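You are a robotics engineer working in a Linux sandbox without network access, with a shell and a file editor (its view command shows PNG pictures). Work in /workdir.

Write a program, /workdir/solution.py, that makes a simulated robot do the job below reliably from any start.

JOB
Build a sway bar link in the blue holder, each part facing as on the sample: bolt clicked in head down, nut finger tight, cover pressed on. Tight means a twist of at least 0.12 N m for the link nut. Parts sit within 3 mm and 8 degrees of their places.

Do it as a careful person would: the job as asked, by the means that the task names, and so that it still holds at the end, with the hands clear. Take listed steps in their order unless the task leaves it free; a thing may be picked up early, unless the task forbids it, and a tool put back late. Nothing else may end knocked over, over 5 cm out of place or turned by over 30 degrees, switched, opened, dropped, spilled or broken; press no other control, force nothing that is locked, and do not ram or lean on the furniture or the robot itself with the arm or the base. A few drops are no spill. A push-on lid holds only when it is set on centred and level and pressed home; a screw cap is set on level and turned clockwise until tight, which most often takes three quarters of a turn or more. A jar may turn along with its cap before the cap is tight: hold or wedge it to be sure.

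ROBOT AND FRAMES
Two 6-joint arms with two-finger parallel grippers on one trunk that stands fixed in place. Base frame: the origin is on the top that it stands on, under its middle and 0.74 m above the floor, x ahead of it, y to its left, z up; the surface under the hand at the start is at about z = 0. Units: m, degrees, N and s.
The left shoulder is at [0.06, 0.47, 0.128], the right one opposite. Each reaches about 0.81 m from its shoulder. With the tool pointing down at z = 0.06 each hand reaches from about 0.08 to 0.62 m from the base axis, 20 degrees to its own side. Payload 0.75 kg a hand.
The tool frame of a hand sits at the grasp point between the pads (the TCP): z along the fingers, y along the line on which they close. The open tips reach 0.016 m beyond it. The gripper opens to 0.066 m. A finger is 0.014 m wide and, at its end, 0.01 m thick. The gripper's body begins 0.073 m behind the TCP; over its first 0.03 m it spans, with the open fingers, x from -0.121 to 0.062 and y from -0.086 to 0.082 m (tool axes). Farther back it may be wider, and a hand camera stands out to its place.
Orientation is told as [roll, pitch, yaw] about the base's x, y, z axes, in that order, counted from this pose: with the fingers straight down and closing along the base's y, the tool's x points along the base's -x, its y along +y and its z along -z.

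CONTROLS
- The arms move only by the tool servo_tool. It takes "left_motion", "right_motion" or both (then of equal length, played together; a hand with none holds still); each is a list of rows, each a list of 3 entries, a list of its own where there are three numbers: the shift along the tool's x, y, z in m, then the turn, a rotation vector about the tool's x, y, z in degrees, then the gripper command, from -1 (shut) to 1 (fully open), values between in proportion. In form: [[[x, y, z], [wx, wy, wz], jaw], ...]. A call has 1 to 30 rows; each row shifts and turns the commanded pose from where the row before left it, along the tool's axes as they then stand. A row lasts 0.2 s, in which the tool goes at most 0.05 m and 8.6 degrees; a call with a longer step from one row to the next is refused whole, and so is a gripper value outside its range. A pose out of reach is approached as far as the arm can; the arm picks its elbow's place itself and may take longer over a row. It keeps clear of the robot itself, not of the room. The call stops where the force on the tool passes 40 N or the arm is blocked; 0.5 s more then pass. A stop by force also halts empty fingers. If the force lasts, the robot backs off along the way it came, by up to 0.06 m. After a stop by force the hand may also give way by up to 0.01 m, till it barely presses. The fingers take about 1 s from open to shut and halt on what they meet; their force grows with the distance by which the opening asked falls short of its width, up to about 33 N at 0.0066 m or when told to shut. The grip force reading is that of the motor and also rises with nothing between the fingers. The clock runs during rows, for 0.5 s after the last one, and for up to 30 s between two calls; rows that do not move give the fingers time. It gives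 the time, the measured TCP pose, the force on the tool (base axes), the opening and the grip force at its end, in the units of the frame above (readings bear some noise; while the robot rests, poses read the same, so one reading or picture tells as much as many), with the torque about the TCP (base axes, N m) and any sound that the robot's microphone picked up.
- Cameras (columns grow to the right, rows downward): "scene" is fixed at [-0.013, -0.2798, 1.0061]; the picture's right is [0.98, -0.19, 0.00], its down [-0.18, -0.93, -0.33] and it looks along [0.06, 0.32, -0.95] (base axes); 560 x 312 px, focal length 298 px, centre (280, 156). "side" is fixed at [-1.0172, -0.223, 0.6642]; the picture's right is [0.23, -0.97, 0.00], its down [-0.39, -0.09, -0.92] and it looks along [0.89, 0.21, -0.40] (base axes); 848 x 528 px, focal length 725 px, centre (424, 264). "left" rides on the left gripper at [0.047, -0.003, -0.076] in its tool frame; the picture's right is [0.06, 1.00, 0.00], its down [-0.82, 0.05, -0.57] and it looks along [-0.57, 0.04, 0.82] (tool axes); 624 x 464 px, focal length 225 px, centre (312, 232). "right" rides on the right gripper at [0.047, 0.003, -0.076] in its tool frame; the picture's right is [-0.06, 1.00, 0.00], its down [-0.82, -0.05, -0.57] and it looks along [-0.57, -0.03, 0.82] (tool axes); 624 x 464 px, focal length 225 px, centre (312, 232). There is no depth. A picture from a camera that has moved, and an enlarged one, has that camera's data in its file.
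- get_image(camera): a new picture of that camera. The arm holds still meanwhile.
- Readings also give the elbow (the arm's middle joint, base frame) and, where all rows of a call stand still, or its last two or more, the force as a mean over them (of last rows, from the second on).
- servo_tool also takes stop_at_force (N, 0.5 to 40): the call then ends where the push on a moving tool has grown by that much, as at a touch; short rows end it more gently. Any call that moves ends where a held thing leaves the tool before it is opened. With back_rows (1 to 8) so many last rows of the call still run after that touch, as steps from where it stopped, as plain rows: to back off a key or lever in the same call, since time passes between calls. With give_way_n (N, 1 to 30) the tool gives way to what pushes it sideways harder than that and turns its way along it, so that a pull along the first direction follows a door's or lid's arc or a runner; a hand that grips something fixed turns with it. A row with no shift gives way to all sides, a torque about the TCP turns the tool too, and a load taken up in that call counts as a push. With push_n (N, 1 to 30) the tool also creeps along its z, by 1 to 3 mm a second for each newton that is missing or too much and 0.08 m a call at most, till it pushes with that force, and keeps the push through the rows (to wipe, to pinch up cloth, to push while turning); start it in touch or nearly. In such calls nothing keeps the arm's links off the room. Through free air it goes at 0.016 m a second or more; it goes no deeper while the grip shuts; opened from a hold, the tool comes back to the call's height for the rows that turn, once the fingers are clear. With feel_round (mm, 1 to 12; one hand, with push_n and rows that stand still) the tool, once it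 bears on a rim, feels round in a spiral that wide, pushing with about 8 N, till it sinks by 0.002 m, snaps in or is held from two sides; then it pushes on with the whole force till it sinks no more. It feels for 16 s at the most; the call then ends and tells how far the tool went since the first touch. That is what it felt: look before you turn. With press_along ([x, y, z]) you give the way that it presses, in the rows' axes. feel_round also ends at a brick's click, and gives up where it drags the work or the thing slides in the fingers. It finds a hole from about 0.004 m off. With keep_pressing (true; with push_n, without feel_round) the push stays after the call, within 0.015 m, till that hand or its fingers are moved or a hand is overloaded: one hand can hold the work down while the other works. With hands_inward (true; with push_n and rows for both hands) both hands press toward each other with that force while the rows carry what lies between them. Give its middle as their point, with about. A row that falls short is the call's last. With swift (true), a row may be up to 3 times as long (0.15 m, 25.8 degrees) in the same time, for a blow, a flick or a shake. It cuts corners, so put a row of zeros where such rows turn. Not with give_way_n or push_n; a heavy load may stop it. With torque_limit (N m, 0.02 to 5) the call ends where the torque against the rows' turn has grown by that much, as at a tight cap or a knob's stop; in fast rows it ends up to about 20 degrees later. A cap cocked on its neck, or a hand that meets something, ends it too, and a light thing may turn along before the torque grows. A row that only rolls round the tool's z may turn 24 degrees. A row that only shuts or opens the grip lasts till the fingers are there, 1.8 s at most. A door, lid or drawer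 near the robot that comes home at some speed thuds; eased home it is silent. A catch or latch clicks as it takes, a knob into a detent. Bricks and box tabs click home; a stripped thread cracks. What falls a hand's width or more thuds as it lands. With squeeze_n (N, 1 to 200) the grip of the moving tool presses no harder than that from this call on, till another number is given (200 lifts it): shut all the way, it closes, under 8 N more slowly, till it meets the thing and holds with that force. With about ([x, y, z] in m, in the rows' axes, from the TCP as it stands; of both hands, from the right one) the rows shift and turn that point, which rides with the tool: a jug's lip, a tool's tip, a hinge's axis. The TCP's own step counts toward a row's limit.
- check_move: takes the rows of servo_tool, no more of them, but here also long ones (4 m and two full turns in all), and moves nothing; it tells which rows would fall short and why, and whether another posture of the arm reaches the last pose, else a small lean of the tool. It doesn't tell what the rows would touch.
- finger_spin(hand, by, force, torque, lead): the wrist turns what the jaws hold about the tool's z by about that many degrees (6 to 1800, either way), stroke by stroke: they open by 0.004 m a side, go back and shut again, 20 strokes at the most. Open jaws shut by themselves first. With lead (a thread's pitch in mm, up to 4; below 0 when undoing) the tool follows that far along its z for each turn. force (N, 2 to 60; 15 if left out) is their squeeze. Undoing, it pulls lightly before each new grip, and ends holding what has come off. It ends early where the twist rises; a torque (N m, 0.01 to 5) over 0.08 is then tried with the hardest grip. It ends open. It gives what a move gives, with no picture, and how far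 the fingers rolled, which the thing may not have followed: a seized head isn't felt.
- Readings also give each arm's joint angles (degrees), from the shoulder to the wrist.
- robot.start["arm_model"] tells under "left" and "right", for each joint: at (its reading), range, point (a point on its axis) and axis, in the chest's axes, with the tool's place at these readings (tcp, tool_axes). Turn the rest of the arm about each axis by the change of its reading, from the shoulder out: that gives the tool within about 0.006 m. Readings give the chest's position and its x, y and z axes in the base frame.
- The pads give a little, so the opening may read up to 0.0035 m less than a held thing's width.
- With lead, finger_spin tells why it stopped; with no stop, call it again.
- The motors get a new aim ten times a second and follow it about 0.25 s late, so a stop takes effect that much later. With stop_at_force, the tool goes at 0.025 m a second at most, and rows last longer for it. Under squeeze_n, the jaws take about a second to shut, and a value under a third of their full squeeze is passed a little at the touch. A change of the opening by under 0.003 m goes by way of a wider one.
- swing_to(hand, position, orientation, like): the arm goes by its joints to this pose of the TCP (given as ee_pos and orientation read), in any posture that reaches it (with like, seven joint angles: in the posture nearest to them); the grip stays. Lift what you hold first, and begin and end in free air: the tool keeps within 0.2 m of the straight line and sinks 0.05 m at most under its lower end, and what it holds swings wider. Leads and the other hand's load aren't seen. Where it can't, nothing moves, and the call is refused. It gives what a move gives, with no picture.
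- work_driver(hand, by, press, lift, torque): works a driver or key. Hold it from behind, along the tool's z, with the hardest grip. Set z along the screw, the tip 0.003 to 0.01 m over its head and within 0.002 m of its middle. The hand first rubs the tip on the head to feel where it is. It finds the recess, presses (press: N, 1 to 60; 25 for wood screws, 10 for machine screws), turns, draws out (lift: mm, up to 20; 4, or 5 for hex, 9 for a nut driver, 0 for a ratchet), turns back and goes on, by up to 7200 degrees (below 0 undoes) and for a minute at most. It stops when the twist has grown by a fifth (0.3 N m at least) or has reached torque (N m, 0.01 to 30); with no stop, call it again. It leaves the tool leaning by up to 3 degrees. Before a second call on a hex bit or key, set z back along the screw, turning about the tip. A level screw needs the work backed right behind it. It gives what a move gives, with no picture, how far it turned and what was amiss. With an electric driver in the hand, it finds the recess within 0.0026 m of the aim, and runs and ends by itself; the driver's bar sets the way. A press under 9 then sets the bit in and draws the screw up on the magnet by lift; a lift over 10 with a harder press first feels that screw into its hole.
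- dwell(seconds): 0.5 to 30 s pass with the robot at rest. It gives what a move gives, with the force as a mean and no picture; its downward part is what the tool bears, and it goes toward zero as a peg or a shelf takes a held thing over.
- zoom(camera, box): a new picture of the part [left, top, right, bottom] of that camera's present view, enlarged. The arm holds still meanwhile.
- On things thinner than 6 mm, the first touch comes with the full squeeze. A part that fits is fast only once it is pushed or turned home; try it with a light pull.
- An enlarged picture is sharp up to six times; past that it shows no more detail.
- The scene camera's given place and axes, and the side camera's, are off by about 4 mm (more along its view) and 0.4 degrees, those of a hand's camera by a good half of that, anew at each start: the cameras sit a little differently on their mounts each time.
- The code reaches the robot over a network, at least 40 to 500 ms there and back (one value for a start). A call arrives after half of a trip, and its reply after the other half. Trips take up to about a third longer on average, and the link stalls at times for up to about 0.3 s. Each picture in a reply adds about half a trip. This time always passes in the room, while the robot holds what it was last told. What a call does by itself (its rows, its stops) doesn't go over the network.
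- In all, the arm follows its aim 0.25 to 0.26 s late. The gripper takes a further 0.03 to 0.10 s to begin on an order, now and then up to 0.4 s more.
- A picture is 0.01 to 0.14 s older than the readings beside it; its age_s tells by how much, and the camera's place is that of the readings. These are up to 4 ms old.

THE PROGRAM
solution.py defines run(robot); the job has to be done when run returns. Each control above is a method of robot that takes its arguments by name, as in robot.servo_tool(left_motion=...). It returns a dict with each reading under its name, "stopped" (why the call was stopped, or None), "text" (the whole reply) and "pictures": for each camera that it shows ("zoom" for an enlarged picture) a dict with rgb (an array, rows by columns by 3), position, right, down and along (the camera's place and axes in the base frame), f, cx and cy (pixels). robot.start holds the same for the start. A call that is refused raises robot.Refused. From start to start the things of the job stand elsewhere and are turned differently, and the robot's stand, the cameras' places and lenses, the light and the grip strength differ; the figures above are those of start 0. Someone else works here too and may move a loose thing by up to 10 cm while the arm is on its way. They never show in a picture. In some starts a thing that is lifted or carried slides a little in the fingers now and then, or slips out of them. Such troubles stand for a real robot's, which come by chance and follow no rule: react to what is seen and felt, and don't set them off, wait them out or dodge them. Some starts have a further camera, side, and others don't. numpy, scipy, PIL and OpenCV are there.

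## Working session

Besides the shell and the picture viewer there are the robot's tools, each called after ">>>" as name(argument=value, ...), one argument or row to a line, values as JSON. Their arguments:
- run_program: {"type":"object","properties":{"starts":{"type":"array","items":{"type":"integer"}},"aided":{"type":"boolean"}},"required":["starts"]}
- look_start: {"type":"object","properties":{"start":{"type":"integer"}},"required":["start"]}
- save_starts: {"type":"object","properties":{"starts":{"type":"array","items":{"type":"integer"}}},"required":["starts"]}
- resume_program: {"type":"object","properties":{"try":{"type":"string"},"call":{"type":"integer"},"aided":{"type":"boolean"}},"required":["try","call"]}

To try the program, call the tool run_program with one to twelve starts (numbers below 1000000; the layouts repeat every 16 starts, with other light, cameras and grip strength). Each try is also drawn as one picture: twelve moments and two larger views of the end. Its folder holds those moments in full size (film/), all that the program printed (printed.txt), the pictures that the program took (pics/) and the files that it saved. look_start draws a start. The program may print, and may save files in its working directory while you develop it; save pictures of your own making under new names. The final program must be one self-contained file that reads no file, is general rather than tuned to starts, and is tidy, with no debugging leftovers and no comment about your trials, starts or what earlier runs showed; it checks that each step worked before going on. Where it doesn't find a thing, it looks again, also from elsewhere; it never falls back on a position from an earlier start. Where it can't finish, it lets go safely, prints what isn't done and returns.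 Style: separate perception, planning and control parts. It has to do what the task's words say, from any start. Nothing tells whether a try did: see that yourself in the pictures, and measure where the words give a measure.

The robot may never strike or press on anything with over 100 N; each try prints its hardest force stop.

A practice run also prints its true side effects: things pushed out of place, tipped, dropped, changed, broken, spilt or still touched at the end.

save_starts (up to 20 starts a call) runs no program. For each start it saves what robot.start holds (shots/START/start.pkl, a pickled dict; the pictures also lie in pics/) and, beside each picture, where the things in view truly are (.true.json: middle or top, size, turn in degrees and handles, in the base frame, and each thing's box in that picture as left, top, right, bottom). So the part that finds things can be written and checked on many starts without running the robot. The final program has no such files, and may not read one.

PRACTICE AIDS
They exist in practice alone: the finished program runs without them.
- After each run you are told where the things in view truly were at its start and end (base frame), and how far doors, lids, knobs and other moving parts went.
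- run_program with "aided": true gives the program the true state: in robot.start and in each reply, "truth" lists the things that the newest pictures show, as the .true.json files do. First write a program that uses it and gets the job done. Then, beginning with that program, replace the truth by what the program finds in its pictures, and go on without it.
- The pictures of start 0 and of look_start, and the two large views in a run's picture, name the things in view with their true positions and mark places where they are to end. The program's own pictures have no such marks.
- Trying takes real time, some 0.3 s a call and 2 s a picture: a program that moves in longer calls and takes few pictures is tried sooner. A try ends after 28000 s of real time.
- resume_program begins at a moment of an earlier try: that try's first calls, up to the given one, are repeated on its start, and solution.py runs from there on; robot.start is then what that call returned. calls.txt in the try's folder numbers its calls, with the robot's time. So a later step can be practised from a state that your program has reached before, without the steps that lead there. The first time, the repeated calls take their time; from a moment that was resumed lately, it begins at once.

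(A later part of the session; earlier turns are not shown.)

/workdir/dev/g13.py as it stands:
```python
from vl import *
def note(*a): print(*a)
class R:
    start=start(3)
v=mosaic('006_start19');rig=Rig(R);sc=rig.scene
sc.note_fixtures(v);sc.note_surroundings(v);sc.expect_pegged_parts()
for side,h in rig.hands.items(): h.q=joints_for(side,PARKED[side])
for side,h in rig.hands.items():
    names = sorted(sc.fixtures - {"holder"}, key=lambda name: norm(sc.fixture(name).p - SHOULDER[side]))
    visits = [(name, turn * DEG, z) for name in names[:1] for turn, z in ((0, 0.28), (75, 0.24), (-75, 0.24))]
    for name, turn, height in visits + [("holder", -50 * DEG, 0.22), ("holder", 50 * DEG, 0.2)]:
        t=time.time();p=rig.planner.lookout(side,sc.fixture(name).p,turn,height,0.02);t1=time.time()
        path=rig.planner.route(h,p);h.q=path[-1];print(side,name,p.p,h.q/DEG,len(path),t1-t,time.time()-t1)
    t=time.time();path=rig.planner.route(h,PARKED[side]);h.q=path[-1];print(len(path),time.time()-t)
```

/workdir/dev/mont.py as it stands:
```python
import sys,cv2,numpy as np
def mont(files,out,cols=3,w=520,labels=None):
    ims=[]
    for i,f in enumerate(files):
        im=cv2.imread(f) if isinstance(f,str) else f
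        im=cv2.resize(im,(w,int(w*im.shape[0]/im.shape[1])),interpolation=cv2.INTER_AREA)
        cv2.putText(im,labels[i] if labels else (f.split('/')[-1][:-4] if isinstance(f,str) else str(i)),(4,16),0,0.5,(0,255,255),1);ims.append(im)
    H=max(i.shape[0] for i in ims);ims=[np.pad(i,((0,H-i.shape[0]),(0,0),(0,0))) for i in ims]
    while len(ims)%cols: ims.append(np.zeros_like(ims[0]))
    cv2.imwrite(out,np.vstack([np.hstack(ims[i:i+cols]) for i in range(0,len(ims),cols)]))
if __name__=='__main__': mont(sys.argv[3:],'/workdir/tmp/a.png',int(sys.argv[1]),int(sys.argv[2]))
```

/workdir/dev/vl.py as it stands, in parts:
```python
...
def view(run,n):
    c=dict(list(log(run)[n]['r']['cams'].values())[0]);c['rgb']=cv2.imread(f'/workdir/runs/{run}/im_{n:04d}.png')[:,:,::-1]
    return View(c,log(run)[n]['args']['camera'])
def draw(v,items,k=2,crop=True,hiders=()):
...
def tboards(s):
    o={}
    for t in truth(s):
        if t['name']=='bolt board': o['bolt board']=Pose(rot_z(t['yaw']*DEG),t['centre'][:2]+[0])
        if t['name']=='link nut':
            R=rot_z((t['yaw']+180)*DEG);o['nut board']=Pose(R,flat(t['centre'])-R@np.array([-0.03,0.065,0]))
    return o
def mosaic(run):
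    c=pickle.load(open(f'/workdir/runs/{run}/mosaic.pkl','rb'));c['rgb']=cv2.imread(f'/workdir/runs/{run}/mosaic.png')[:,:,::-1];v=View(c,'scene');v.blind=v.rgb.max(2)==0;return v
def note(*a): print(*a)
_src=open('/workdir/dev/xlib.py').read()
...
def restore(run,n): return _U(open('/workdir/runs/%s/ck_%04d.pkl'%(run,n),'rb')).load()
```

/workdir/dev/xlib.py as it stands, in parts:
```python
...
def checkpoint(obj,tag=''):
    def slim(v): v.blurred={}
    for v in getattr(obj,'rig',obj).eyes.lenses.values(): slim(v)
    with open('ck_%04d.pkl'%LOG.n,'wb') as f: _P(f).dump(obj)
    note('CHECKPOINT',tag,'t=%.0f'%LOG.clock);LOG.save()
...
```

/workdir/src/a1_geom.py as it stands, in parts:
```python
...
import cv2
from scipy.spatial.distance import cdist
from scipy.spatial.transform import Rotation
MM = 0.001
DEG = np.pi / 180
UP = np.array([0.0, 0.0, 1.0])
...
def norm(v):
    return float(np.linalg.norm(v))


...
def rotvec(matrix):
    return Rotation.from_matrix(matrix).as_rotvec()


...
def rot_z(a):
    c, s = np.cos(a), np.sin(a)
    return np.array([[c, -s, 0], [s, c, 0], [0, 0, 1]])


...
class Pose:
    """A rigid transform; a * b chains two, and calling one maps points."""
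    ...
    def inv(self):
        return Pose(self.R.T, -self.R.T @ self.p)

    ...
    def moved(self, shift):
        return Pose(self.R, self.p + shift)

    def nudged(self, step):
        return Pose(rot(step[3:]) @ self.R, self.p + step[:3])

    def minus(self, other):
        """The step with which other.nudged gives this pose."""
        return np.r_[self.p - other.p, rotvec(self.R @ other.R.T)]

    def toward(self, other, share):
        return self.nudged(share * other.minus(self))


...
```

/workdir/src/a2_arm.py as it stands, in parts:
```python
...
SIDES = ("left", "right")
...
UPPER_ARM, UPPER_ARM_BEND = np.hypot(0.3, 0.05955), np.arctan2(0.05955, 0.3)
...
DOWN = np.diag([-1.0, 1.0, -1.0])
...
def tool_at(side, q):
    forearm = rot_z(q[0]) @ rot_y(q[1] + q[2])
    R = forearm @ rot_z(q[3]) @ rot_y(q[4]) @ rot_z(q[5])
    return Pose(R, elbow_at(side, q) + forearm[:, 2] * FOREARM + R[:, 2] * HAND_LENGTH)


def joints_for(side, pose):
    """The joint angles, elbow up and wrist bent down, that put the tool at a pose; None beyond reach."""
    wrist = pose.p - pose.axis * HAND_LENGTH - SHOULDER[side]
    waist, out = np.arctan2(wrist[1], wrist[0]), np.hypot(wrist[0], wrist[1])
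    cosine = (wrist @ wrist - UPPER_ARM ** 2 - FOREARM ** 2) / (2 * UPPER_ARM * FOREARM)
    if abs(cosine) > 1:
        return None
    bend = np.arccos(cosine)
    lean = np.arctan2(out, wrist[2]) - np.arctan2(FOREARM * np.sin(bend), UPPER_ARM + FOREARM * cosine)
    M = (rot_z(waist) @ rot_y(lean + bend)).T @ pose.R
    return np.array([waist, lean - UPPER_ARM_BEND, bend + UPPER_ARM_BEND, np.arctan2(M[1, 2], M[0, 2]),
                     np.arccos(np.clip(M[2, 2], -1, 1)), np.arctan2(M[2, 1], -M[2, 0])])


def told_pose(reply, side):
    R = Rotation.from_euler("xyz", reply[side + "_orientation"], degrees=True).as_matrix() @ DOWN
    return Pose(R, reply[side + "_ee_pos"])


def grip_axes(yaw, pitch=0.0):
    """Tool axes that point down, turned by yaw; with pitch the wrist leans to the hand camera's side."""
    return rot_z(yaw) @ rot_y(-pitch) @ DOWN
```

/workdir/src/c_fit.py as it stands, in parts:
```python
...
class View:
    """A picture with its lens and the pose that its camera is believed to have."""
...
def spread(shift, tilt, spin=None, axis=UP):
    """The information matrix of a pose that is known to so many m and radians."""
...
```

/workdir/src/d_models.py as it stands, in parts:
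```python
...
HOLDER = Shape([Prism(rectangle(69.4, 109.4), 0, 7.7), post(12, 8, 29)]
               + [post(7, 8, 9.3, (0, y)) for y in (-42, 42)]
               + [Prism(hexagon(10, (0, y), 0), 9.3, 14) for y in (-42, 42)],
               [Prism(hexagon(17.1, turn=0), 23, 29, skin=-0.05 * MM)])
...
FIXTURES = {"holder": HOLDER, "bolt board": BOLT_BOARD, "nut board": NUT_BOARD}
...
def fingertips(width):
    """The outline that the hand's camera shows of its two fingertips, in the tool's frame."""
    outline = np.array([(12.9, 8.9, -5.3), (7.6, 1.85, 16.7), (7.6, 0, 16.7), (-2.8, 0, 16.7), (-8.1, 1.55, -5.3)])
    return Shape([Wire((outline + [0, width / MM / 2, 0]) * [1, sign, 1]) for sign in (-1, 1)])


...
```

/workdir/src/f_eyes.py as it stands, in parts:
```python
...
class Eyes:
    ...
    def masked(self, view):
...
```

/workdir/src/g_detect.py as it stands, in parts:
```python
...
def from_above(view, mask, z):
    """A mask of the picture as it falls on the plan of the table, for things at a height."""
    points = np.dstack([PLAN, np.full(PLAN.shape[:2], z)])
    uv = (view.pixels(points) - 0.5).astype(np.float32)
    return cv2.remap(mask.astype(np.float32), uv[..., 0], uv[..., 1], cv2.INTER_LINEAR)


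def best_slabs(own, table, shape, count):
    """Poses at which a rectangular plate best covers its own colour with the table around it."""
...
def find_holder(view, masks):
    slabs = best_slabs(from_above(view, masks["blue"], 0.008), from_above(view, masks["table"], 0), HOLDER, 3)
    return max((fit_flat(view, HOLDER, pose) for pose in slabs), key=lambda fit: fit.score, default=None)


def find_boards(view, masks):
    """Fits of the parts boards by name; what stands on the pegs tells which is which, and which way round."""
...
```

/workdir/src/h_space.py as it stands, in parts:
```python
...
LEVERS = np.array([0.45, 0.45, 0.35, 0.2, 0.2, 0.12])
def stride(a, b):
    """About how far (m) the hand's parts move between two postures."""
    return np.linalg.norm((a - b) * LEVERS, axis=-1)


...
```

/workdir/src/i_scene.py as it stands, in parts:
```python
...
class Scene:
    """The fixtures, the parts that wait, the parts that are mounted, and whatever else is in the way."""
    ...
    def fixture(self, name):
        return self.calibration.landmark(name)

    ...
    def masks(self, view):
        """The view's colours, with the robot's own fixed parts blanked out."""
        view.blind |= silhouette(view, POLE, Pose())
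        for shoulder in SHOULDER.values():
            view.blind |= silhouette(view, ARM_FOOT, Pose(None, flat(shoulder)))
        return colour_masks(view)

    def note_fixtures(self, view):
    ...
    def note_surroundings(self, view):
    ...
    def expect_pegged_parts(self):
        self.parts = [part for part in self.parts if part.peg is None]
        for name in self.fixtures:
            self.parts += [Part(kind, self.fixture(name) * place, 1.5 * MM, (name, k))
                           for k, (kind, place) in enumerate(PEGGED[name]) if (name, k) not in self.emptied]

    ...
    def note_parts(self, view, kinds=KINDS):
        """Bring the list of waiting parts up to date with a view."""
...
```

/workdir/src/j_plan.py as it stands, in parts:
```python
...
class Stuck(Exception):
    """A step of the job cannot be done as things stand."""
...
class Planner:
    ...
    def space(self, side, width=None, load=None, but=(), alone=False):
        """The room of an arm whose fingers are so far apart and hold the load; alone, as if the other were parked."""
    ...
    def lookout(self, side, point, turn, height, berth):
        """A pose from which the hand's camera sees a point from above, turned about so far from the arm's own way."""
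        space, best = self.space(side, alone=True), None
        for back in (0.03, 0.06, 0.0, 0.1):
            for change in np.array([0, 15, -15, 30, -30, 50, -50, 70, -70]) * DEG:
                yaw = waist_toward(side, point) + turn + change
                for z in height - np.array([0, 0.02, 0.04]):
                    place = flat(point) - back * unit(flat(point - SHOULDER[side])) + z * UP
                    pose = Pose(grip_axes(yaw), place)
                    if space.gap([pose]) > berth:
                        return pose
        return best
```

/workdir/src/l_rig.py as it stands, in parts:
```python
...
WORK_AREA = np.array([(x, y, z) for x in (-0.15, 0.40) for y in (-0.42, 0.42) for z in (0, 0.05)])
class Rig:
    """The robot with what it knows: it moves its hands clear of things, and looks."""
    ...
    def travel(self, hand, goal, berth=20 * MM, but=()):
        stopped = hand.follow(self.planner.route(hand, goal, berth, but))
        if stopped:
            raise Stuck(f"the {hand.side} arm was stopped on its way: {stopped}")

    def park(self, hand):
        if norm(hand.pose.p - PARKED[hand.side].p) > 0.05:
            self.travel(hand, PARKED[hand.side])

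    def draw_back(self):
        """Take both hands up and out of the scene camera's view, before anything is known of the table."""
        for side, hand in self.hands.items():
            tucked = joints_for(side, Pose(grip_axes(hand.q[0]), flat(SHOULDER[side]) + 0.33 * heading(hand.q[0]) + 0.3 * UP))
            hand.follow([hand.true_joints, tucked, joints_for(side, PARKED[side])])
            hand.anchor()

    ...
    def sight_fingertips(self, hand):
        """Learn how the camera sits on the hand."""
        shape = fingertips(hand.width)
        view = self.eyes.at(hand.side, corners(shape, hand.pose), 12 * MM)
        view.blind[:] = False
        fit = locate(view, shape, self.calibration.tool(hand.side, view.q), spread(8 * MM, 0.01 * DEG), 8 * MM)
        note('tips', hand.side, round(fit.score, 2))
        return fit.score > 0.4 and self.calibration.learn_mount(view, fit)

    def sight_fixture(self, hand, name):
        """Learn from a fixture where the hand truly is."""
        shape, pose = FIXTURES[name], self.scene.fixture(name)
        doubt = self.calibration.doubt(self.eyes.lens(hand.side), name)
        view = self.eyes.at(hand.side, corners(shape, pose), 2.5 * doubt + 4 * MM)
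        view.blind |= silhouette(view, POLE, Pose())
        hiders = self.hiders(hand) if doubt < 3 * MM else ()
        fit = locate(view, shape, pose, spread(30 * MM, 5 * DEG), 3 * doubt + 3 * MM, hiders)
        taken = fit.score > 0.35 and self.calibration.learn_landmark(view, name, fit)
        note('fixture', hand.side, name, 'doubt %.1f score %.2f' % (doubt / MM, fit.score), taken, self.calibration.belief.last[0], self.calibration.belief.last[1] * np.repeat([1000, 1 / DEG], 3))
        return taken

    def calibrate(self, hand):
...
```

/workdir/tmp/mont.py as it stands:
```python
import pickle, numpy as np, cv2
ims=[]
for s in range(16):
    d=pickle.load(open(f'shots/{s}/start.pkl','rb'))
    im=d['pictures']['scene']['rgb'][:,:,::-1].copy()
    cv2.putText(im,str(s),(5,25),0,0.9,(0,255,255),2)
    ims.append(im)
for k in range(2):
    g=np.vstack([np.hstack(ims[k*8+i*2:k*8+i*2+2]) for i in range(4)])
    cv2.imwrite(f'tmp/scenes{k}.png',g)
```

```bash
cd /workdir/src
cat > e_calib.py <<'E'


# ======================================================================
# Perception: where the hands and cameras truly are, learnt from the pictures
# ======================================================================

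class Unknown:
    """Some numbers that are to be estimated, with a first guess and how far it may be off."""

    def __init__(self, span, sigma, guess):
        self.span, self.sigma = span, np.array(sigma, float)
        self.guess = np.zeros(len(sigma)) + guess
        self.value = self.guess.copy()


class Sighting:
    """A pose that a camera saw: a fixture's, or without a place that of the camera's own fingertips."""

    def __init__(self, view, fit, place, noise):
        self.source, self.q, self.told, self.place = view.source, view.q, view.told, place
        self.seen, self.noise = view.pose.inv * fit.pose, noise
        self.weight = np.linalg.cholesky(np.linalg.inv(noise)).T


def standing(place):
    x, y, yaw = place.value
    return Pose(rot_z(yaw), (x, y, 0))


class Calibration:
    """Joint offsets, camera mounts and the fixtures' places, fitted to all sightings so far."""

    GATE = 6.0

    def __init__(self, start):
        self.unknowns, self.sightings, self.places, self.cover = [], [], {}, np.zeros((0, 0))
        self.told_mount = {side: told_pose(start, side).inv * View(start["pictures"][side]).told for side in SIDES}
        self.offsets = {side: self.unknown([1.6 * DEG] * 6) for side in SIDES}
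        self.mounts = {side: self.unknown([4 * MM] * 3 + [0.25 * DEG] * 3) for side in SIDES}
        self.mounts["scene"] = self.unknown([6 * MM] * 3 + [0.5 * DEG] * 3)

    def unknown(self, sigma, guess=0.0):
        self.unknowns.append(Unknown(np.arange(len(sigma)) + len(self.cover), sigma, guess))
        self.cover = block_diag(self.cover, np.diag(np.square(sigma)))
        return self.unknowns[-1]

    def slip(self, side):
        """True less read joint angles."""
        return self.offsets[side].value

    def tool(self, side, q):
        return tool_at(side, q + self.slip(side))

    def mount(self, side):
        return self.told_mount[side].nudged(self.mounts[side].value)

    def camera(self, view):
        if view.source in SIDES:
            return self.tool(view.source, view.q) * self.mount(view.source)
        return view.told.nudged(self.mounts[view.source].value)

    def adopt(self, view):
        """Give a view its camera's true pose."""
        if view.source in SIDES:
            view.q = joints_for(view.source, view.told * self.told_mount[view.source].inv)
        view.pose = self.camera(view)
        return view

    def landmark(self, name):
        return standing(self.places[name])

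    def place_landmark(self, name, pose):
        self.places[name] = self.unknown([30 * MM, 30 * MM, 10 * DEG], (pose.p[0], pose.p[1], pose.yaw))

    def slope(self, function, source, place=None):
        """A function's value, and its derivative by the unknowns of a camera and a place."""
        here = function()
        slope = np.zeros((len(here), len(self.cover)))
        for unknown in filter(None, (self.offsets.get(source), self.mounts[source], place)):
            for k, column in enumerate(unknown.span):
                unknown.value[k] += 1e-6
                slope[:, column] = (function() - here) / 1e-6
                unknown.value[k] -= 1e-6
        return here, slope

    def miss(self, sighting):
        def function():
            if sighting.place is None:
                return (self.mount(sighting.source) * sighting.seen).p
            return (self.camera(sighting) * sighting.seen).minus(standing(sighting.place))
        return self.slope(function, sighting.source, sighting.place)

    def doubt(self, view, name):
        """How far (m) a fixture may lie from where the view's camera expects it."""
        _, slope = self.slope(lambda: self.camera(view).inv(self.landmark(name).p), view.source, self.places[name])
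        return float(np.sqrt(np.linalg.eigvalsh(slope @ self.cover @ slope.T)[-1]))

    def learn(self, view, fit, name=None):
        """Take in a fit of a fixture, or of the fingertips, unless it is at odds with all else."""
        if name is None:
            noise = np.eye(3) * (0.3 * MM) ** 2
        else:
            shift, tilt = (0.6 * MM, 1.0 * DEG) if name == "holder" else (0.35 * MM, 0.2 * DEG)
            noise = np.linalg.inv(fit.information + spread(0.1, 1.0)) + np.linalg.inv(spread(shift, tilt, 0.2 * DEG))
        sighting = Sighting(view, fit, self.places.get(name), noise)
        miss, slope = self.miss(sighting)
        surprise = np.sqrt(miss @ np.linalg.solve(slope @ self.cover @ slope.T + noise, miss))
        self.last = (surprise, miss)
        if surprise < self.GATE:
            self.sightings.append(sighting)
            self.solve()
            view.pose = self.camera(view)
        return surprise < self.GATE

    def solve(self):
        prior = np.concatenate([unknown.sigma for unknown in self.unknowns]) ** -2
        for turn in range(3):
            information = np.diag(prior)
            pull = prior * np.concatenate([unknown.guess - unknown.value for unknown in self.unknowns])
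            for sighting in self.sightings:
                miss, slope = (sighting.weight @ x for x in self.miss(sighting))
                trust = 1.0 if turn == 0 and sighting is self.sightings[-1] else 1 / (1 + miss @ miss / 25)
                information = information + trust * slope.T @ slope
                pull -= trust * slope.T @ miss
            self.cover = np.linalg.inv(information)
            step = self.cover @ pull
            for unknown in self.unknowns:
                unknown.value += step[unknown.span]
E
sed -i 's/^from scipy.spatial.distance/from scipy.linalg import block_diag\nfrom scipy.spatial.distance/' a1_geom.py
sed -i 's/self.calibration.learn_landmark(view, name, fit)/self.calibration.learn(view, fit, name)/' i_scene.py l_rig.py
sed -i 's/self.calibration.learn_mount(view, fit)/self.calibration.learn(view, fit)/; s/self.calibration.belief.last/self.calibration.last/g' l_rig.py
cat >> a2_arm.py <<'E'


def joint_slope(side, q, point):
    """How a point of the tool moves for a turn of each joint."""
    here = tool_at(side, q)(point)
    return np.transpose([(tool_at(side, q + step)(point) - here) / 1e-6 for step in np.eye(6) * 1e-6])
E
cat > k_hand.py <<'E'


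# ======================================================================
# Control: one arm
# ======================================================================

FULL_WIDTH = 0.066


class Hand:
    """Moves one arm by true poses, allowing for the lag that friction leaves in its joints."""

    LAG_FORWARD = np.array([0.2, 0.0, 0.0, 0.25, 0.3, 0.3]) * DEG
    LAG_BACKWARD = np.array([-0.18, -1.6, -1.0, -0.25, -0.3, -0.3]) * DEG
    STIFFNESS = np.array([43, 265, 227, 10.4, 37, 10.4])

    def __init__(self, robot, side, calibration):
        self.robot, self.side, self.calibration = robot, side, calibration
        self.jaw, self.load, self.heard = 1.0, None, ""
        self.note(robot.start)
        self.aim = self.q + self.lag(self.q, 0)

    def note(self, reply):
        self.reply = reply
        self.q = joints_for(self.side, told_pose(reply, self.side))
        self.width = float(reply[self.side + "_width"])
        self.force = np.array(reply[self.side + "_force"], float)
        return reply

    @property
    def pose(self):
        return self.calibration.tool(self.side, self.q)

    @property
    def true_joints(self):
        return self.q + self.calibration.slip(self.side)

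    def read_joints(self, pose):
        q = joints_for(self.side, pose)
        if q is None:
            raise Stuck(f"a pose lies beyond the {self.side} arm's reach")
        return q - self.calibration.slip(self.side)

    def lag(self, q, way):
        """Command less reading at which each joint slips forward (way 1), slips back (-1) or holds best (0)."""
        backward = self.LAG_BACKWARD - np.eye(6)[1] * 1.4 * DEG * np.sin(q[1] + UPPER_ARM_BEND)
        return ((1 + way) * self.LAG_FORWARD + (1 - way) * backward) / 2

    def send(self, rows, **options):
        return self.note(self.robot.servo_tool(**{self.side + "_motion": rows}, **options))

    def drive(self, aims, step=0.04, rest=0, **options):
        """Take the commanded joints through the aims; returns why the move was stopped, if it was."""
        joints = [self.aim]
        for aim in aims:
            last = joints[-1]
            move = tool_at(self.side, aim).minus(tool_at(self.side, last))
            count = max(stride(last, aim) / step, norm(move[:3]) / step, norm(move[3:]) / (7 * DEG),
                        np.abs(aim - last).max() / (7 * DEG))
            joints += list(np.linspace(last, aim, int(count) + 2)[1:])
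        joints += [joints[-1]] * rest
        while len(joints) > 1:
            poses = [tool_at(self.side, q) for q in joints[:31]]
            moves = [a.inv * b for a, b in zip(poses, poses[1:])]
            reply = self.send([[m.p.tolist(), (rotvec(m.R) / DEG).tolist(), self.jaw] for m in moves], **options)
            if reply["stopped"]:
                note('STOPPED', reply['text'])
                self.aim = self.q
                return reply["stopped"]
            joints = joints[len(moves):]
            self.aim = joints[0]
        return None

    def anchor(self):
        """In free air, set the commanded pose to a known one."""
        self.aim = self.q + self.lag(self.q, 0)
        pose = tool_at(self.side, self.aim)
        angles = Rotation.from_matrix(pose.R @ DOWN).as_euler("xyz", degrees=True)
        self.note(self.robot.swing_to(hand=self.side, position=pose.p.tolist(), orientation=angles.tolist(),
                                      like=[float(a) for a in self.reply[self.side + "_joint angles"]]))

    def through(self, joints, step, **options):
        """Go through postures as they are read, each joint led by the lag that its way of turning calls for."""
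        aims, way = [], None
        for a, b in zip(joints, joints[1:]):
            last, way = way, np.clip((b - a) * LEVERS / (0.1 * stride(a, b) + 1e-9), -1, 1)
            if last is None or np.abs(way - last).max() > 0.7:
                aims.append(a + self.lag(a, way))
            aims.append(b + self.lag(b, way))
        return self.drive(aims, step, **options)

    def follow(self, path):
        """Go along true joint waypoints."""
        return self.through([q - self.calibration.slip(self.side) for q in path], 0.04)

    def slide(self, goal, step=0.015, **options):
        """Go straight to a pose."""
        start = self.pose
        shares = np.linspace(0, 1, int(norm(goal.p - start.p) / step) + 2)
        return self.through([self.read_joints(start.toward(goal, share)) for share in shares], 0.03, **options)

    def open(self, width, rest=1, **options):
        self.jaw = float(np.clip(2 * width / FULL_WIDTH - 1, -1, 1))
        return self.drive([], rest=rest, **options)

    def settle(self, goal, point=(0, 0, 0), within=0.5 * MM, tries=12):
        """Nudge single joints until a point of the tool is at its place in the goal. Returns what is left."""
        target, boost, way = self.read_joints(goal), np.zeros(6), np.zeros(6)
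        for attempt in range(tries):
            miss, turn = goal(point) - self.pose(point), target - self.q
            slope = joint_slope(self.side, self.true_joints, point)
            askew = np.abs(turn) > np.array([0.35, 0.6, 0.6, 0.7, 0.9, 0.7]) * DEG * (1 + attempt / 6)
            if not askew.any() and norm(miss * [1, 1, 0.5]) < within * (1 + attempt / tries):
                break
            turn = turn * askew
            fine = slope * (~askew * np.array([0.15, 1, 0.1, 1, 1, 0]))
            turn += (fine.T @ np.linalg.solve(fine @ fine.T + 1e-4 * np.eye(3), miss - slope @ turn)
                     * np.array([0.15, 1, 0.1, 1, 1, 0]))
            last, way = way, np.sign(turn) * (askew | (np.abs(turn) * np.linalg.norm(slope, axis=0) > 0.5 * within))
            boost = np.where(way == last, boost, 0)
            before = self.q
            self.drive([before + np.abs(way) * turn + self.lag(before, way) + way * boost])
            boost += ((self.q - before) * way < 0.3 * np.abs(turn)) * np.array([0.07, 0.15, 0.15, 0.1, 0.1, 0.1]) * DEG
            if getattr(self, 'verbose', 0): note('   nudge', miss * 1000, way, turn / DEG, (self.q - before) / DEG)
        note('settled', attempt, (goal(point) - self.pose(point)) * 1000, goal.minus(self.pose)[3:] / DEG)
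        return goal(point) - self.pose(point)

    def rest(self):
        """Command what keeps every joint where it is."""
        self.drive([self.q + self.lag(self.q, 0)])

    def push(self, force, point=(0, 0, 0)):
        """Wind up the joints so that a point of the tool bears on what it touches with a force, and no sideways one."""
        wind = joint_slope(self.side, self.true_joints, point).T @ force / self.STIFFNESS
        return self.drive([self.q + wind + self.lag(self.q, np.clip(wind / (0.1 * DEG), -1, 1))], 0.004, rest=1)
E
python3 - <<'E'
s=open('j_plan.py').read()
s=s.replace('''        space, best = self.space(side, alone=True), None
''','''        space = self.space(side, alone=True)
''').replace("        return best\n","        return None\n")
open('j_plan.py','w').write(s)
E
cd ../dev; cat > x4.py <<'E'
def main(robot):
    rig=Rig(robot);rig.draw_back();sc=rig.scene
    v=rig.eyes.mosaic('scene',WORK_AREA,0.75*MM)
    cv2.imwrite('mosaic.png',v.rgb[:,:,::-1]);pickle.dump(dict(f=v.f,cx=v.centre[0],cy=v.centre[1],position=v.told.p,right=v.told.R[:,0],down=v.told.R[:,1],along=v.told.R[:,2]),open('mosaic.pkl','wb'))
    sc.note_fixtures(v);sc.note_surroundings(v);sc.expect_pegged_parts();note(sc.fixtures)
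    for h in rig.hands.values():
        rig.calibrate(h);rig.park(h)
        c=rig.calibration;note(c.slip(h.side)/DEG,c.mounts[h.side].value*np.repeat([1000,1/DEG],3))
    rig.calibration.adopt(v);sc.expect_pegged_parts();sc.note_parts(v)
    for p in sc.parts: note(p.kind.name,p.pose.p*1000,p.peg)
    note({k:sc.fixture(k).p*1000 for k in sc.fixtures})
    checkpoint(rig,'calibrated')
    h=rig.hands['right'];H=sc.fixture('holder').p;h.verbose=1
    for k,(p,yaw) in enumerate([(H+[0,0,0.2],60),(H+[0.015,0.005,0.21],60),(H+[0,0,0.195],60),(H+[0.001,0,0.195],60),(H+[0,0.001,0.195],60),((0.137,-0.193,0.13),90),((0.137,-0.193,0.11),90)]):
        g=Pose(grip_axes(yaw*DEG),p)
        if k in (0,5): rig.travel(h,g.moved(10*MM*UP))
        h.slide(g);m=h.settle(g,(0,0,0.02),within=0.4*MM)
        if k in (2,4,6):
            p0=h.pose;h.push(-4*UP);note('push',h.pose.minus(p0)*np.repeat([1000,1/DEG],3))
E
./mk.sh x4.py; sed -i 's/^def note(\*a): print(\*a)$/def note(*a): print(*a)/' vl.py; python3 g13.py | tail -2
```

```text
right holder [ 0.13 -0.03  0.2 ] [ 80.84  17.76  71.44   0.    90.8  -50.  ] 2 0.002747058868408203 0.01508641242980957
2 0.04128694534301758
```

>>> run_program(
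  starts=[29,32],
  aided=true,
)

```text
start 29: the program ran to its end; ended at 146 s after 78 calls; force stops 0; side effects: none; picture: runs/010_start29/film.png
truly, at the start (base frame, m): dished washer middle [0.233, 0.13, 0.023], turned -92.0 degrees; red bushing middle [0.256, 0.005, 0.01], turned -126.0 degrees; red bushing middle [0.072, -0.188, 0.029], turned -95.0 degrees; dished washer middle [0.196, -0.263, 0.018], turned -95.0 degrees; black spacer middle [0.14, -0.095, 0.036], turned 139.0 degrees; dished washer middle [0.137, -0.193, 0.023], turned -95.0 degrees; red bushing middle [0.092, -0.344, 0.01], turned -20.0 degrees; red bushing middle [0.298, 0.128, 0.029], turned -92.0 degrees; dished washer middle [0.17, 0.197, 0.018], turned -92.0 degrees; long link bolt middle [0.3, 0.193, 0.091], turned -92.0 degrees; link nut middle [0.067, -0.253, 0.023], turned -95.0 degrees; yellow nut cover middle [0.203, 0.028, 0.009], turned 169.0 degrees; sample link middle [0.34, -0.14, 0.094], turned -90.0 degrees; sample sign middle [0.34, -0.265, 0.023], turned -90.0 degrees; washer fluid jug middle [0.54, -0.52, 0.135], turned -82.0 degrees; bolt board middle [0.234, 0.165, 0.017], turned -92.0 degrees
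truly, at the end (base frame, m): dished washer middle [0.233, 0.13, 0.023], turned -92.0 degrees; red bushing middle [0.256, 0.005, 0.01], turned -126.0 degrees; red bushing middle [0.072, -0.188, 0.029], turned -95.0 degrees; dished washer middle [0.196, -0.263, 0.018], turned -95.0 degrees; black spacer middle [0.14, -0.095, 0.036], turned 139.0 degrees; dished washer middle [0.137, -0.193, 0.023], turned -95.0 degrees; red bushing middle [0.092, -0.344, 0.01], turned -20.0 degrees; red bushing middle [0.298, 0.128, 0.029], turned -92.0 degrees; dished washer middle [0.17, 0.197, 0.018], turned -92.0 degrees; long link bolt middle [0.3, 0.193, 0.091], turned -92.0 degrees; link nut middle [0.067, -0.253, 0.023], turned -95.0 degrees; yellow nut cover middle [0.203, 0.028, 0.009], turned 169.0 degrees; nut board middle [0.134, -0.228, 0.013], turned -95.0 degrees; sample link middle [0.34, -0.14, 0.094], turned -90.0 degrees; sample sign middle [0.34, -0.265, 0.023], turned -90.0 degrees; bolt board middle [0.234, 0.165, 0.017], turned -92.0 degrees

start 32: the program ran to its end; ended at 101 s after 69 calls; force stops 0; side effects: none; picture: runs/010_start32/film.png
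truly, at the start (base frame, m): dished washer middle [0.058, 0.124, 0.023], turned -73.0 degrees; red bushing middle [-0.071, 0.221, 0.014], turned -158.0 degrees; red bushing middle [0.008, -0.259, 0.029], turned -66.0 degrees; dished washer middle [0.153, -0.267, 0.018], turned -66.0 degrees; black spacer middle [0.097, -0.028, 0.036], turned 175.0 degrees; dished washer middle [0.068, -0.233, 0.023], turned -66.0 degrees; red bushing middle [0.056, -0.181, 0.01], turned 121.0 degrees; red bushing middle [0.12, 0.143, 0.029], turned -73.0 degrees; dished washer middle [-0.023, 0.167, 0.018], turned -73.0 degrees; long link bolt middle [0.101, 0.205, 0.091], turned -73.0 degrees; link nut middle [0.034, -0.319, 0.023], turned -66.0 degrees; yellow nut cover middle [0.074, -0.344, 0.018], turned -62.0 degrees; grease tube middle [0.49, 0.31, 0.075], turned -96.0 degrees; sample link middle [0.29, -0.14, 0.094], turned -90.0 degrees; sample sign middle [0.29, -0.265, 0.023], turned -90.0 degrees; washer fluid jug middle [0.49, -0.52, 0.135], turned -82.0 degrees
truly, at the end (base frame, m): dished washer middle [0.058, 0.124, 0.023], turned -73.0 degrees; red bushing middle [-0.071, 0.221, 0.014], turned -158.0 degrees; red bushing middle [0.008, -0.259, 0.029], turned -66.0 degrees; dished washer middle [0.153, -0.267, 0.018], turned -66.0 degrees; black spacer middle [0.097, -0.028, 0.036], turned 175.0 degrees; dished washer middle [0.068, -0.233, 0.023], turned -66.0 degrees; red bushing middle [0.056, -0.181, 0.01], turned 121.0 degrees; red bushing middle [0.12, 0.143, 0.029], turned -73.0 degrees; dished washer middle [-0.023, 0.167, 0.018], turned -73.0 degrees; long link bolt middle [0.101, 0.205, 0.091], turned -73.0 degrees; link nut middle [0.034, -0.319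, 0.023], turned -66.0 degrees; yellow nut cover middle [0.074, -0.344, 0.018], turned -62.0 degrees; nut board middle [0.082, -0.265, 0.013], turned -66.0 degrees; sample link middle [0.29, -0.14, 0.094], turned -90.0 degrees; sample sign middle [0.29, -0.265, 0.023], turned -90.0 degrees; grease tube middle [0.49, 0.31, 0.075], turned -96.0 degrees
```

```bash
cd /workdir/runs; cat 010_start29/notes.txt | cut -c1-200;  grep -v nudge 010_start32/notes.txt | cut -c1-200
```

```text
[15] {'bolt board', 'holder', 'nut board'}
[16] tips left 0.7
[18] fixture left bolt board doubt 21.8 score 0.66 True 0.7400586953267488 [ 3.47  2.29 -0.75  0.3   0.44  1.22]
[20] fixture left bolt board doubt 1.4 score 0.71 True 1.0375850612665674 [ 0.62 -0.53 -0.31 -0.4  -0.14 -0.03]
[22] fixture left bolt board doubt 0.6 score 0.70 True 0.842650727506704 [ 0.04 -0.3   0.35  0.12 -0.05 -0.  ]
[24] fixture left holder doubt 4.0 score 0.53 True 2.538462585863144 [-1.29 -1.4   1.73 -1.31 -1.1  -0.38]
[26] fixture left holder doubt 0.7 score 0.53 True 1.6286094888948057 [-0.13 -0.1  -1.52  0.15 -0.49  0.01]
[27] [-0.51 -0.08 -0.06  0.02 -0.02  0.67] [-0.93  0.65  0.7  -0.11 -0.09  0.01]
[28] tips right 0.76
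[30] fixture right nut board doubt 20.4 score 0.79 True 2.2478680899962424 [27.16 -2.06 -2.72 -0.99 -2.8   1.09]
[32] fixture right nut board doubt 1.5 score 0.78 True 1.8709380957529609 [ 0.84  0.7   0.77 -0.56  0.15 -0.05]
[34] fixture right nut board doubt 0.9 score 0.80 True 1.2464596272640447 [ 0.28  0.4  -0.36 -0.17 -0.22  0.01]
[36] fixture right holder doubt 2.4 score 0.55 True 3.5715837308094596 [-3.37 -1.97 -2.12  0.36  0.07  0.08]
[38] fixture right holder doubt 0.7 score 0.59 True 3.53069362409433 [-1.87 -0.71 -2.01  1.46 -0.15 -0.06]
[39] [-1.36 -1.95  0.88  2.96  0.34 -0.1 ] [ 2.71 -2.58 -2.14 -0.   -0.01  0.01]
[39] bushing [299.26 126.06  29.  ] ('bolt board', 0)
[39] washer [234.29 127.87  22.5 ] ('bolt board', 1)
[39] washer [171.12 194.65  18.  ] ('bolt board', 2)
[39] bolt [301.07 191.03  91.  ] ('bolt board', 3)
[39] bushing [  71.1  -192.94   29.  ] ('nut board', 0)
[39] washer [ 135.92 -197.83   22.5 ] ('nut board', 1)
[39] washer [ 195.84 -267.54   18.  ] ('nut board', 2)
[39] nut [  66.21 -257.76   23.  ] ('nut board', 3)
[39] bushing [  92.08 -349.8    10.68] None
[39] bushing [255.06   1.36  11.11] None
[39] cover [201.25  24.53   9.84] None
[39] spacer [139.89 -99.52  35.87] None
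[39] {'bolt board': array([235.26, 162.85,   0.  ]), 'holder': array([121.85, -53.01,   0.  ]), 'nut board': array([ 133.28, -232.73,    0.  ])}
[39] CHECKPOINT calibrated t=88
[42]    nudge [-0.8   0.63  2.44] [ 0. -1. -0.  1. -1.  0.] [ 0.01 -0.33 -0.    0.21 -0.2   0.  ] [-0.26 -0.33  0.15  0.43 -0.64 -0.16]
[43]    nudge [-1.3  -0.87  0.78] [ 1. -1.  0. -1.  1.  0.] [ 0.41 -0.11  0.   -0.49  0.24  0.  ] [ 0.19 -0.03 -0.05 -0.6   0.21  0.02]
[44]    nudge [-2.1  -0.13  0.3 ] [ 0. -1.  0.  1.  1.  0.] [ 0.02 -0.04  0.    0.49  0.11  0.  ] [-0.21 -0.11  0.08  0.73 -0.04 -0.15]
[45]    nudge [-0.83 -0.06 -0.12] [0. 0. 0. 1. 0. 0.] [0.01 0.02 0.   0.19 0.05 0.  ] [-0.15  0.01  0.01  0.19 -0.09 -0.06]
[46]    nudge [-1.26 -0.31 -0.06] [0. 0. 0. 1. 1. 0.] [0.01 0.01 0.   0.29 0.13 0.  ] [-0.27 -0.    0.07  0.61  0.12 -0.21]
[47]    nudge [-0.8   0.35  0.24] [ 1. -1. -0. -1. -1.  0.] [ 0.85 -0.05 -0.   -1.41 -0.09  0.  ] [ 0.65 -0.16  0.17 -1.39 -0.55 -0.03]
[48]    nudge [-1.5  -0.81 -0.01] [ 0. -0.  0.  1.  1.  0.] [ 0.01 -0.    0.    0.33  0.26  0.  ] [-0.08 -0.04  0.04  0.42  0.27 -0.02]
[48] settled 7 [-0.3   0.22 -0.06] [-0.9  -0.31 -0.36]
[50]    nudge [-1.03  0.22  0.6 ] [ 0. -1. -0.  1. -0.  0.] [ 0.01 -0.08 -0.    0.25 -0.03  0.  ] [-0.05 -0.03 -0.15  0.38  0.04 -0.05]
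[50] settled 1 [-0.01 -0.36 -0.37] [-0.58 -0.4  -0.02]
[52]    nudge [0.13 0.28 1.94] [-0. -1. -0. -0. -1.  0.] [-0.   -0.26 -0.   -0.02 -0.13  0.  ] [ 0.04 -0.07  0.05 -0.07 -0.16  0.05]
[53]    nudge [ 0.08 -0.06  1.66] [-0. -1. -0. -0. -0.  0.] [-0.   -0.22 -0.   -0.02 -0.03  0.  ] [-0.   -0.24 -0.01 -0.02 -0.06 -0.  ]
[53] settled 2 [-0.04 -0.12 -0.21] [-0.34  0.18  0.17]
[54] push [ 0.78 -0.97 -6.06 -0.84  0.14 -0.11]
[56]    nudge [-1.04  0.   -0.33] [0. 1. 0. 1. 0. 0.] [0.01 0.04 0.   0.25 0.05 0.  ] [-0.01 -0.03  0.13  0.37 -0.25 -0.12]
[57]    nudge [ 0.27 -0.61  0.1 ] [-0. -0.  0. -1.  1.  0.] [-0.   -0.02  0.   -0.09  0.14  0.  ] [-0.03  0.07  0.12 -0.15 -0.02 -0.02]
[58]    nudge [-0.47 -0.15  1.23] [ 0. -1. -0.  1.  0.  0.] [ 0.   -0.17 -0.    0.11  0.02  0.  ] [ 0.02 -0.43  0.31  0.21 -0.17  0.01]
[59]    nudge [ 0.61  0.66 -0.35] [-0.  1. -0. -1. -1.  0.] [-0.01  0.05 -0.   -0.12 -0.18  0.  ] [-0.02 -0.12  0.72 -0.18 -1.06  0.03]
[60]    nudge [-0.41 -0.22  2.48] [ 0. -1. -0.  1.  0.  0.] [ 0.   -0.34 -0.    0.09  0.01  0.  ] [ 0.02 -0.53  0.42  0.27 -0.32  0.01]
[61]    nudge [0.88 0.54 0.8 ] [-0.  1. -1. -1.  1.  0.] [-0.01  0.85 -1.35 -0.19  1.45  0.  ] [ 0.04  0.64 -0.9  -0.36  1.26  0.02]
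[62]    nudge [-0.07  1.31  0.81] [ 0. -1. -0.  1. -1.  0.] [ 0.   -0.11 -0.01  0.07 -0.35  0.  ] [-0.   -0.01 -0.09  0.38 -0.58 -0.01]
[63]    nudge [ 0.96 -1.46  0.21] [-0. -1.  0. -1.  1.  0.] [-0.01 -0.03  0.   -0.28  0.33  0.  ] [ 0.01 -0.1  -0.1  -0.56  0.42 -0.06]
[64]    nudge [-0.88  0.12 -1.06] [0. 1. 0. 1. 0. 0.] [0.01 0.14 0.   0.21 0.03 0.  ] [-0.03  0.15 -0.07  0.41 -0.12  0.05]
[65]    nudge [ 0.33 -0.97 -0.36] [-0.  1.  0. -1.  1.  0.] [-0.    0.05  0.   -0.11  0.24  0.  ] [-0.    0.11  0.16 -0.19 -0.2  -0.08]
[66]    nudge [-0.44 -1.05  1.26] [ 0. -1.  0.  1.  1.  0.] [ 0.   -0.17  0.    0.07  0.25  0.  ] [ 0.    0.02 -0.01  0.01  0.3  -0.01]
[66] settled 11 [-0.19  0.05  1.37] [-0.14 -0.4  -0.14]
[68]    nudge [-0.5  -1.34  1.34] [ 0. -1.  0.  1.  1.  0.] [ 0.   -0.18  0.    0.07  0.32  0.  ] [ 0.19  0.06 -0.06 -0.02  0.23 -0.02]
[69]    nudge [ 0.9  -0.97  1.44] [-0. -1.  0. -1.  1.  0.] [-0.01 -0.2   0.   -0.25  0.17  0.  ] [-0.05 -0.38  0.28 -0.26  0.01  0.17]
[70]    nudge [-0.25  0.67  0.05] [ 0. -0. -0.  1. -1.  0.] [ 0.   -0.01 -0.    0.08 -0.16  0.  ] [-0.03 -0.07  0.07  0.11 -0.27 -0.02]
[70] settled 3 [-0.13 -0.03 -0.07] [-0.02  0.11  0.35]
[71] push [-0.33 -2.24 -7.49 -0.93  0.19 -0.02]
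[73] settled 0 [-0.05 -0.29  0.4 ] [-0.17  0.05 -0.09]
[75]    nudge [0.38 0.02 1.17] [-0. -1. -0. -1.  0.  0.] [-0.   -0.23 -0.   -0.1   0.01  0.  ] [ 0.18  0.06  0.01 -0.35 -0.05  0.23]
[76]    nudge [0.06 0.01 1.51] [-0. -1. -0. -0.  0.  0.] [-0.   -0.3  -0.   -0.02  0.05  0.  ] [-0.01 -0.25 -0.05 -0.01 -0.02 -0.01]
[77]    nudge [-0.17 -0.46  0.03] [ 0. -0.  0.  0.  1.  0.] [ 0.   -0.01  0.    0.01  0.13  0.  ] [-0.06 -0.08  0.04  0.    0.03 -0.06]
[77] settled 3 [-0.36 -0.07 -0.15] [-0.35  0.43 -0.19]
[78] push [-0.44 -1.96 -2.52 -0.6   0.09  0.  ]
[15] {'holder', 'nut board', 'bolt board'}
[16] tips left 0.52
[18] fixture left bolt board doubt 21.5 score 0.69 True 3.0495697374301787 [19.86  7.27 -5.63 -0.08 -3.64 -2.35]
[20] fixture left bolt board doubt 1.5 score 0.70 True 1.0581310234094472 [-0.91  1.03 -0.28 -0.04  0.08  0.05]
[22] fixture left bolt board doubt 0.8 score 0.71 True 0.9130161980148749 [ 0.05  0.45 -0.1  -0.25 -0.07 -0.  ]
[24] fixture left holder doubt 2.9 score 0.51 False 16.468488916629695 [  5.14 -15.97  -3.85   0.62  -1.42  -0.05]
[26] fixture left holder doubt 2.9 score 0.29 False 16.468488916629695 [  5.14 -15.97  -3.85   0.62  -1.42  -0.05]
[27] [ 1.34  0.47 -1.63 -3.36  1.12 -1.56] [-1.45  1.76  0.62  0.24  0.01 -0.04]
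[28] tips right 0.45
[30] fixture right holder doubt 21.6 score 0.62 True 2.3226514302395533 [ 14.06 -20.83  -5.41  -0.29  -0.78  -2.61]
[32] fixture right holder doubt 1.6 score 0.61 True 2.297346116121321 [ 0.79  2.    1.83 -0.2  -0.79 -0.31]
[33] [ 1.3   0.8  -1.55  0.54 -1.04 -1.34] [ 0.1  -2.    3.45 -0.22 -0.09 -0.03]
[33] washer [  62.58 -238.6    22.5 ] ('nut board', 1)
[33] washer [ 148.   -272.56   18.  ] ('nut board', 2)
[33] nut [  28.62 -324.02   23.  ] ('nut board', 3)
[33] bushing [118.31 132.75  29.  ] ('bolt board', 0)
[33] washer [ 56.08 113.99  22.5 ] ('bolt board', 1)
[33] washer [-24.92 157.46  18.  ] ('bolt board', 2)
[33] bolt [ 99.55 194.99  91.  ] ('bolt board', 3)
[33] bushing [   6.18 -278.73   19.44] None
[33] bushing [  53.74 -195.23   10.52] None
[33] bushing [-72.37 212.13  13.48] None
[33] cover [ 153.07 -281.89   17.34] None
[33] {'holder': array([ 65.3 , -43.09,   0.  ]), 'nut board': array([  76.43, -270.74,    0.  ]), 'bolt board': array([ 45.98, 147.5 ,   0.  ])}
[33] CHECKPOINT calibrated t=60
[37] settled 2 [-0.02  0.02  0.57] [ 0.15  0.17 -0.05]
[41] settled 3 [-0.07 -0.37  0.34] [ 0.15 -0.12 -0.07]
[43] settled 1 [ 0.08 -0.24  0.3 ] [ 0.38 -0.2  -0.14]
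[44] push [ 0.01 -0.67 -4.61 -0.72 -0.03  0.01]
[51] settled 6 [-0.   -0.25  0.99] [ 0.17  0.39 -0.04]
[54] settled 2 [ 0.06 -0.12 -0.42] [ 0.13 -0.05 -0.04]
[55] push [ 0.03 -1.36 -4.81 -0.81  0.02  0.01]
[65] settled 8 [ 0.02  0.3  -0.61] [0.04 0.03 0.45]
[68] settled 2 [ 0.03  0.18 -0.84] [0.35 0.04 0.28]
[69] push [-0.67 -1.4  -1.45 -0.3   0.1   0.1 ]
```

```bash
cd /workdir/dev; cat > g14.py <<'E'
from vl import *
R='010_start32';v=mosaic(R);cal=Calibration(start(0));sc=Scene(cal);m=sc.masks(v)
sl=best_slabs(from_above(v,m["blue"],0.008),from_above(v,m["table"],0),HOLDER,3);print([(s.p,s.yaw/DEG) for s in sl])
im=v.rgb[:,:,::-1].copy();im[m['blue']]=(255,0,255);im[v.blind]//=3
ims=[im[400:700,550:900]]
f=find_holder(v,m);print(f.score,f.pose.p,f.pose.yaw/DEG);ims.append(draw(v,[(HOLDER,f.pose)],k=4))
for k,f in find_boards(v,m).items(): print(k,f.score,f.pose.p,tboards(0)[k].p);ims.append(draw(v,[(FIXTURES[k],f.pose)]))
rig=restore(R,33);cal=rig.calibration
for n,k in ((24,'holder'),(26,'holder')):
    v=rig.eyes.masked(cal.adopt(view(R,n)));ims.append(draw(v,[(FIXTURES[k],cal.landmark(k))],crop=False))
mont(ims,'../tmp/a.png',3,600)
for turn,z in ((0, 0.28), (75, 0.24), (-75, 0.24)):
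  for b in (0.045,0.03,0.02): p=rig.planner.lookout('right',cal.landmark('nut board').p,turn*DEG,z,b);print(b,p and p.p)
print(joints_for('right',Pose(grip_axes(84*DEG),(0.08,-0.29,0.28)))/DEG)
E
python3 g14.py
```

```text
[(array([ 0.07, -0.05,  0.  ]), 0.0)]
0.5286857281592131 [ 0.07 -0.05 -0.  ] -0.33831527139528506
bolt board 0.7196580730449229 [ 0.05  0.16 -0.01] [0.05 0.16 0.  ]
nut board 0.7301317269116272 [ 0.08 -0.27 -0.01] [ 0.08 -0.27  0.  ]
0.045 None
0.03 [ 0.07 -0.3   0.28]
0.02 [ 0.07 -0.3   0.28]
0.045 None
0.03 [ 0.07 -0.3   0.24]
0.02 [ 0.07 -0.3   0.24]
0.045 None
0.03 [ 0.07 -0.3   0.24]
0.02 [ 0.07 -0.3   0.24]
[ 83.66 -32.58 109.7    0.   102.87  -0.34]
```

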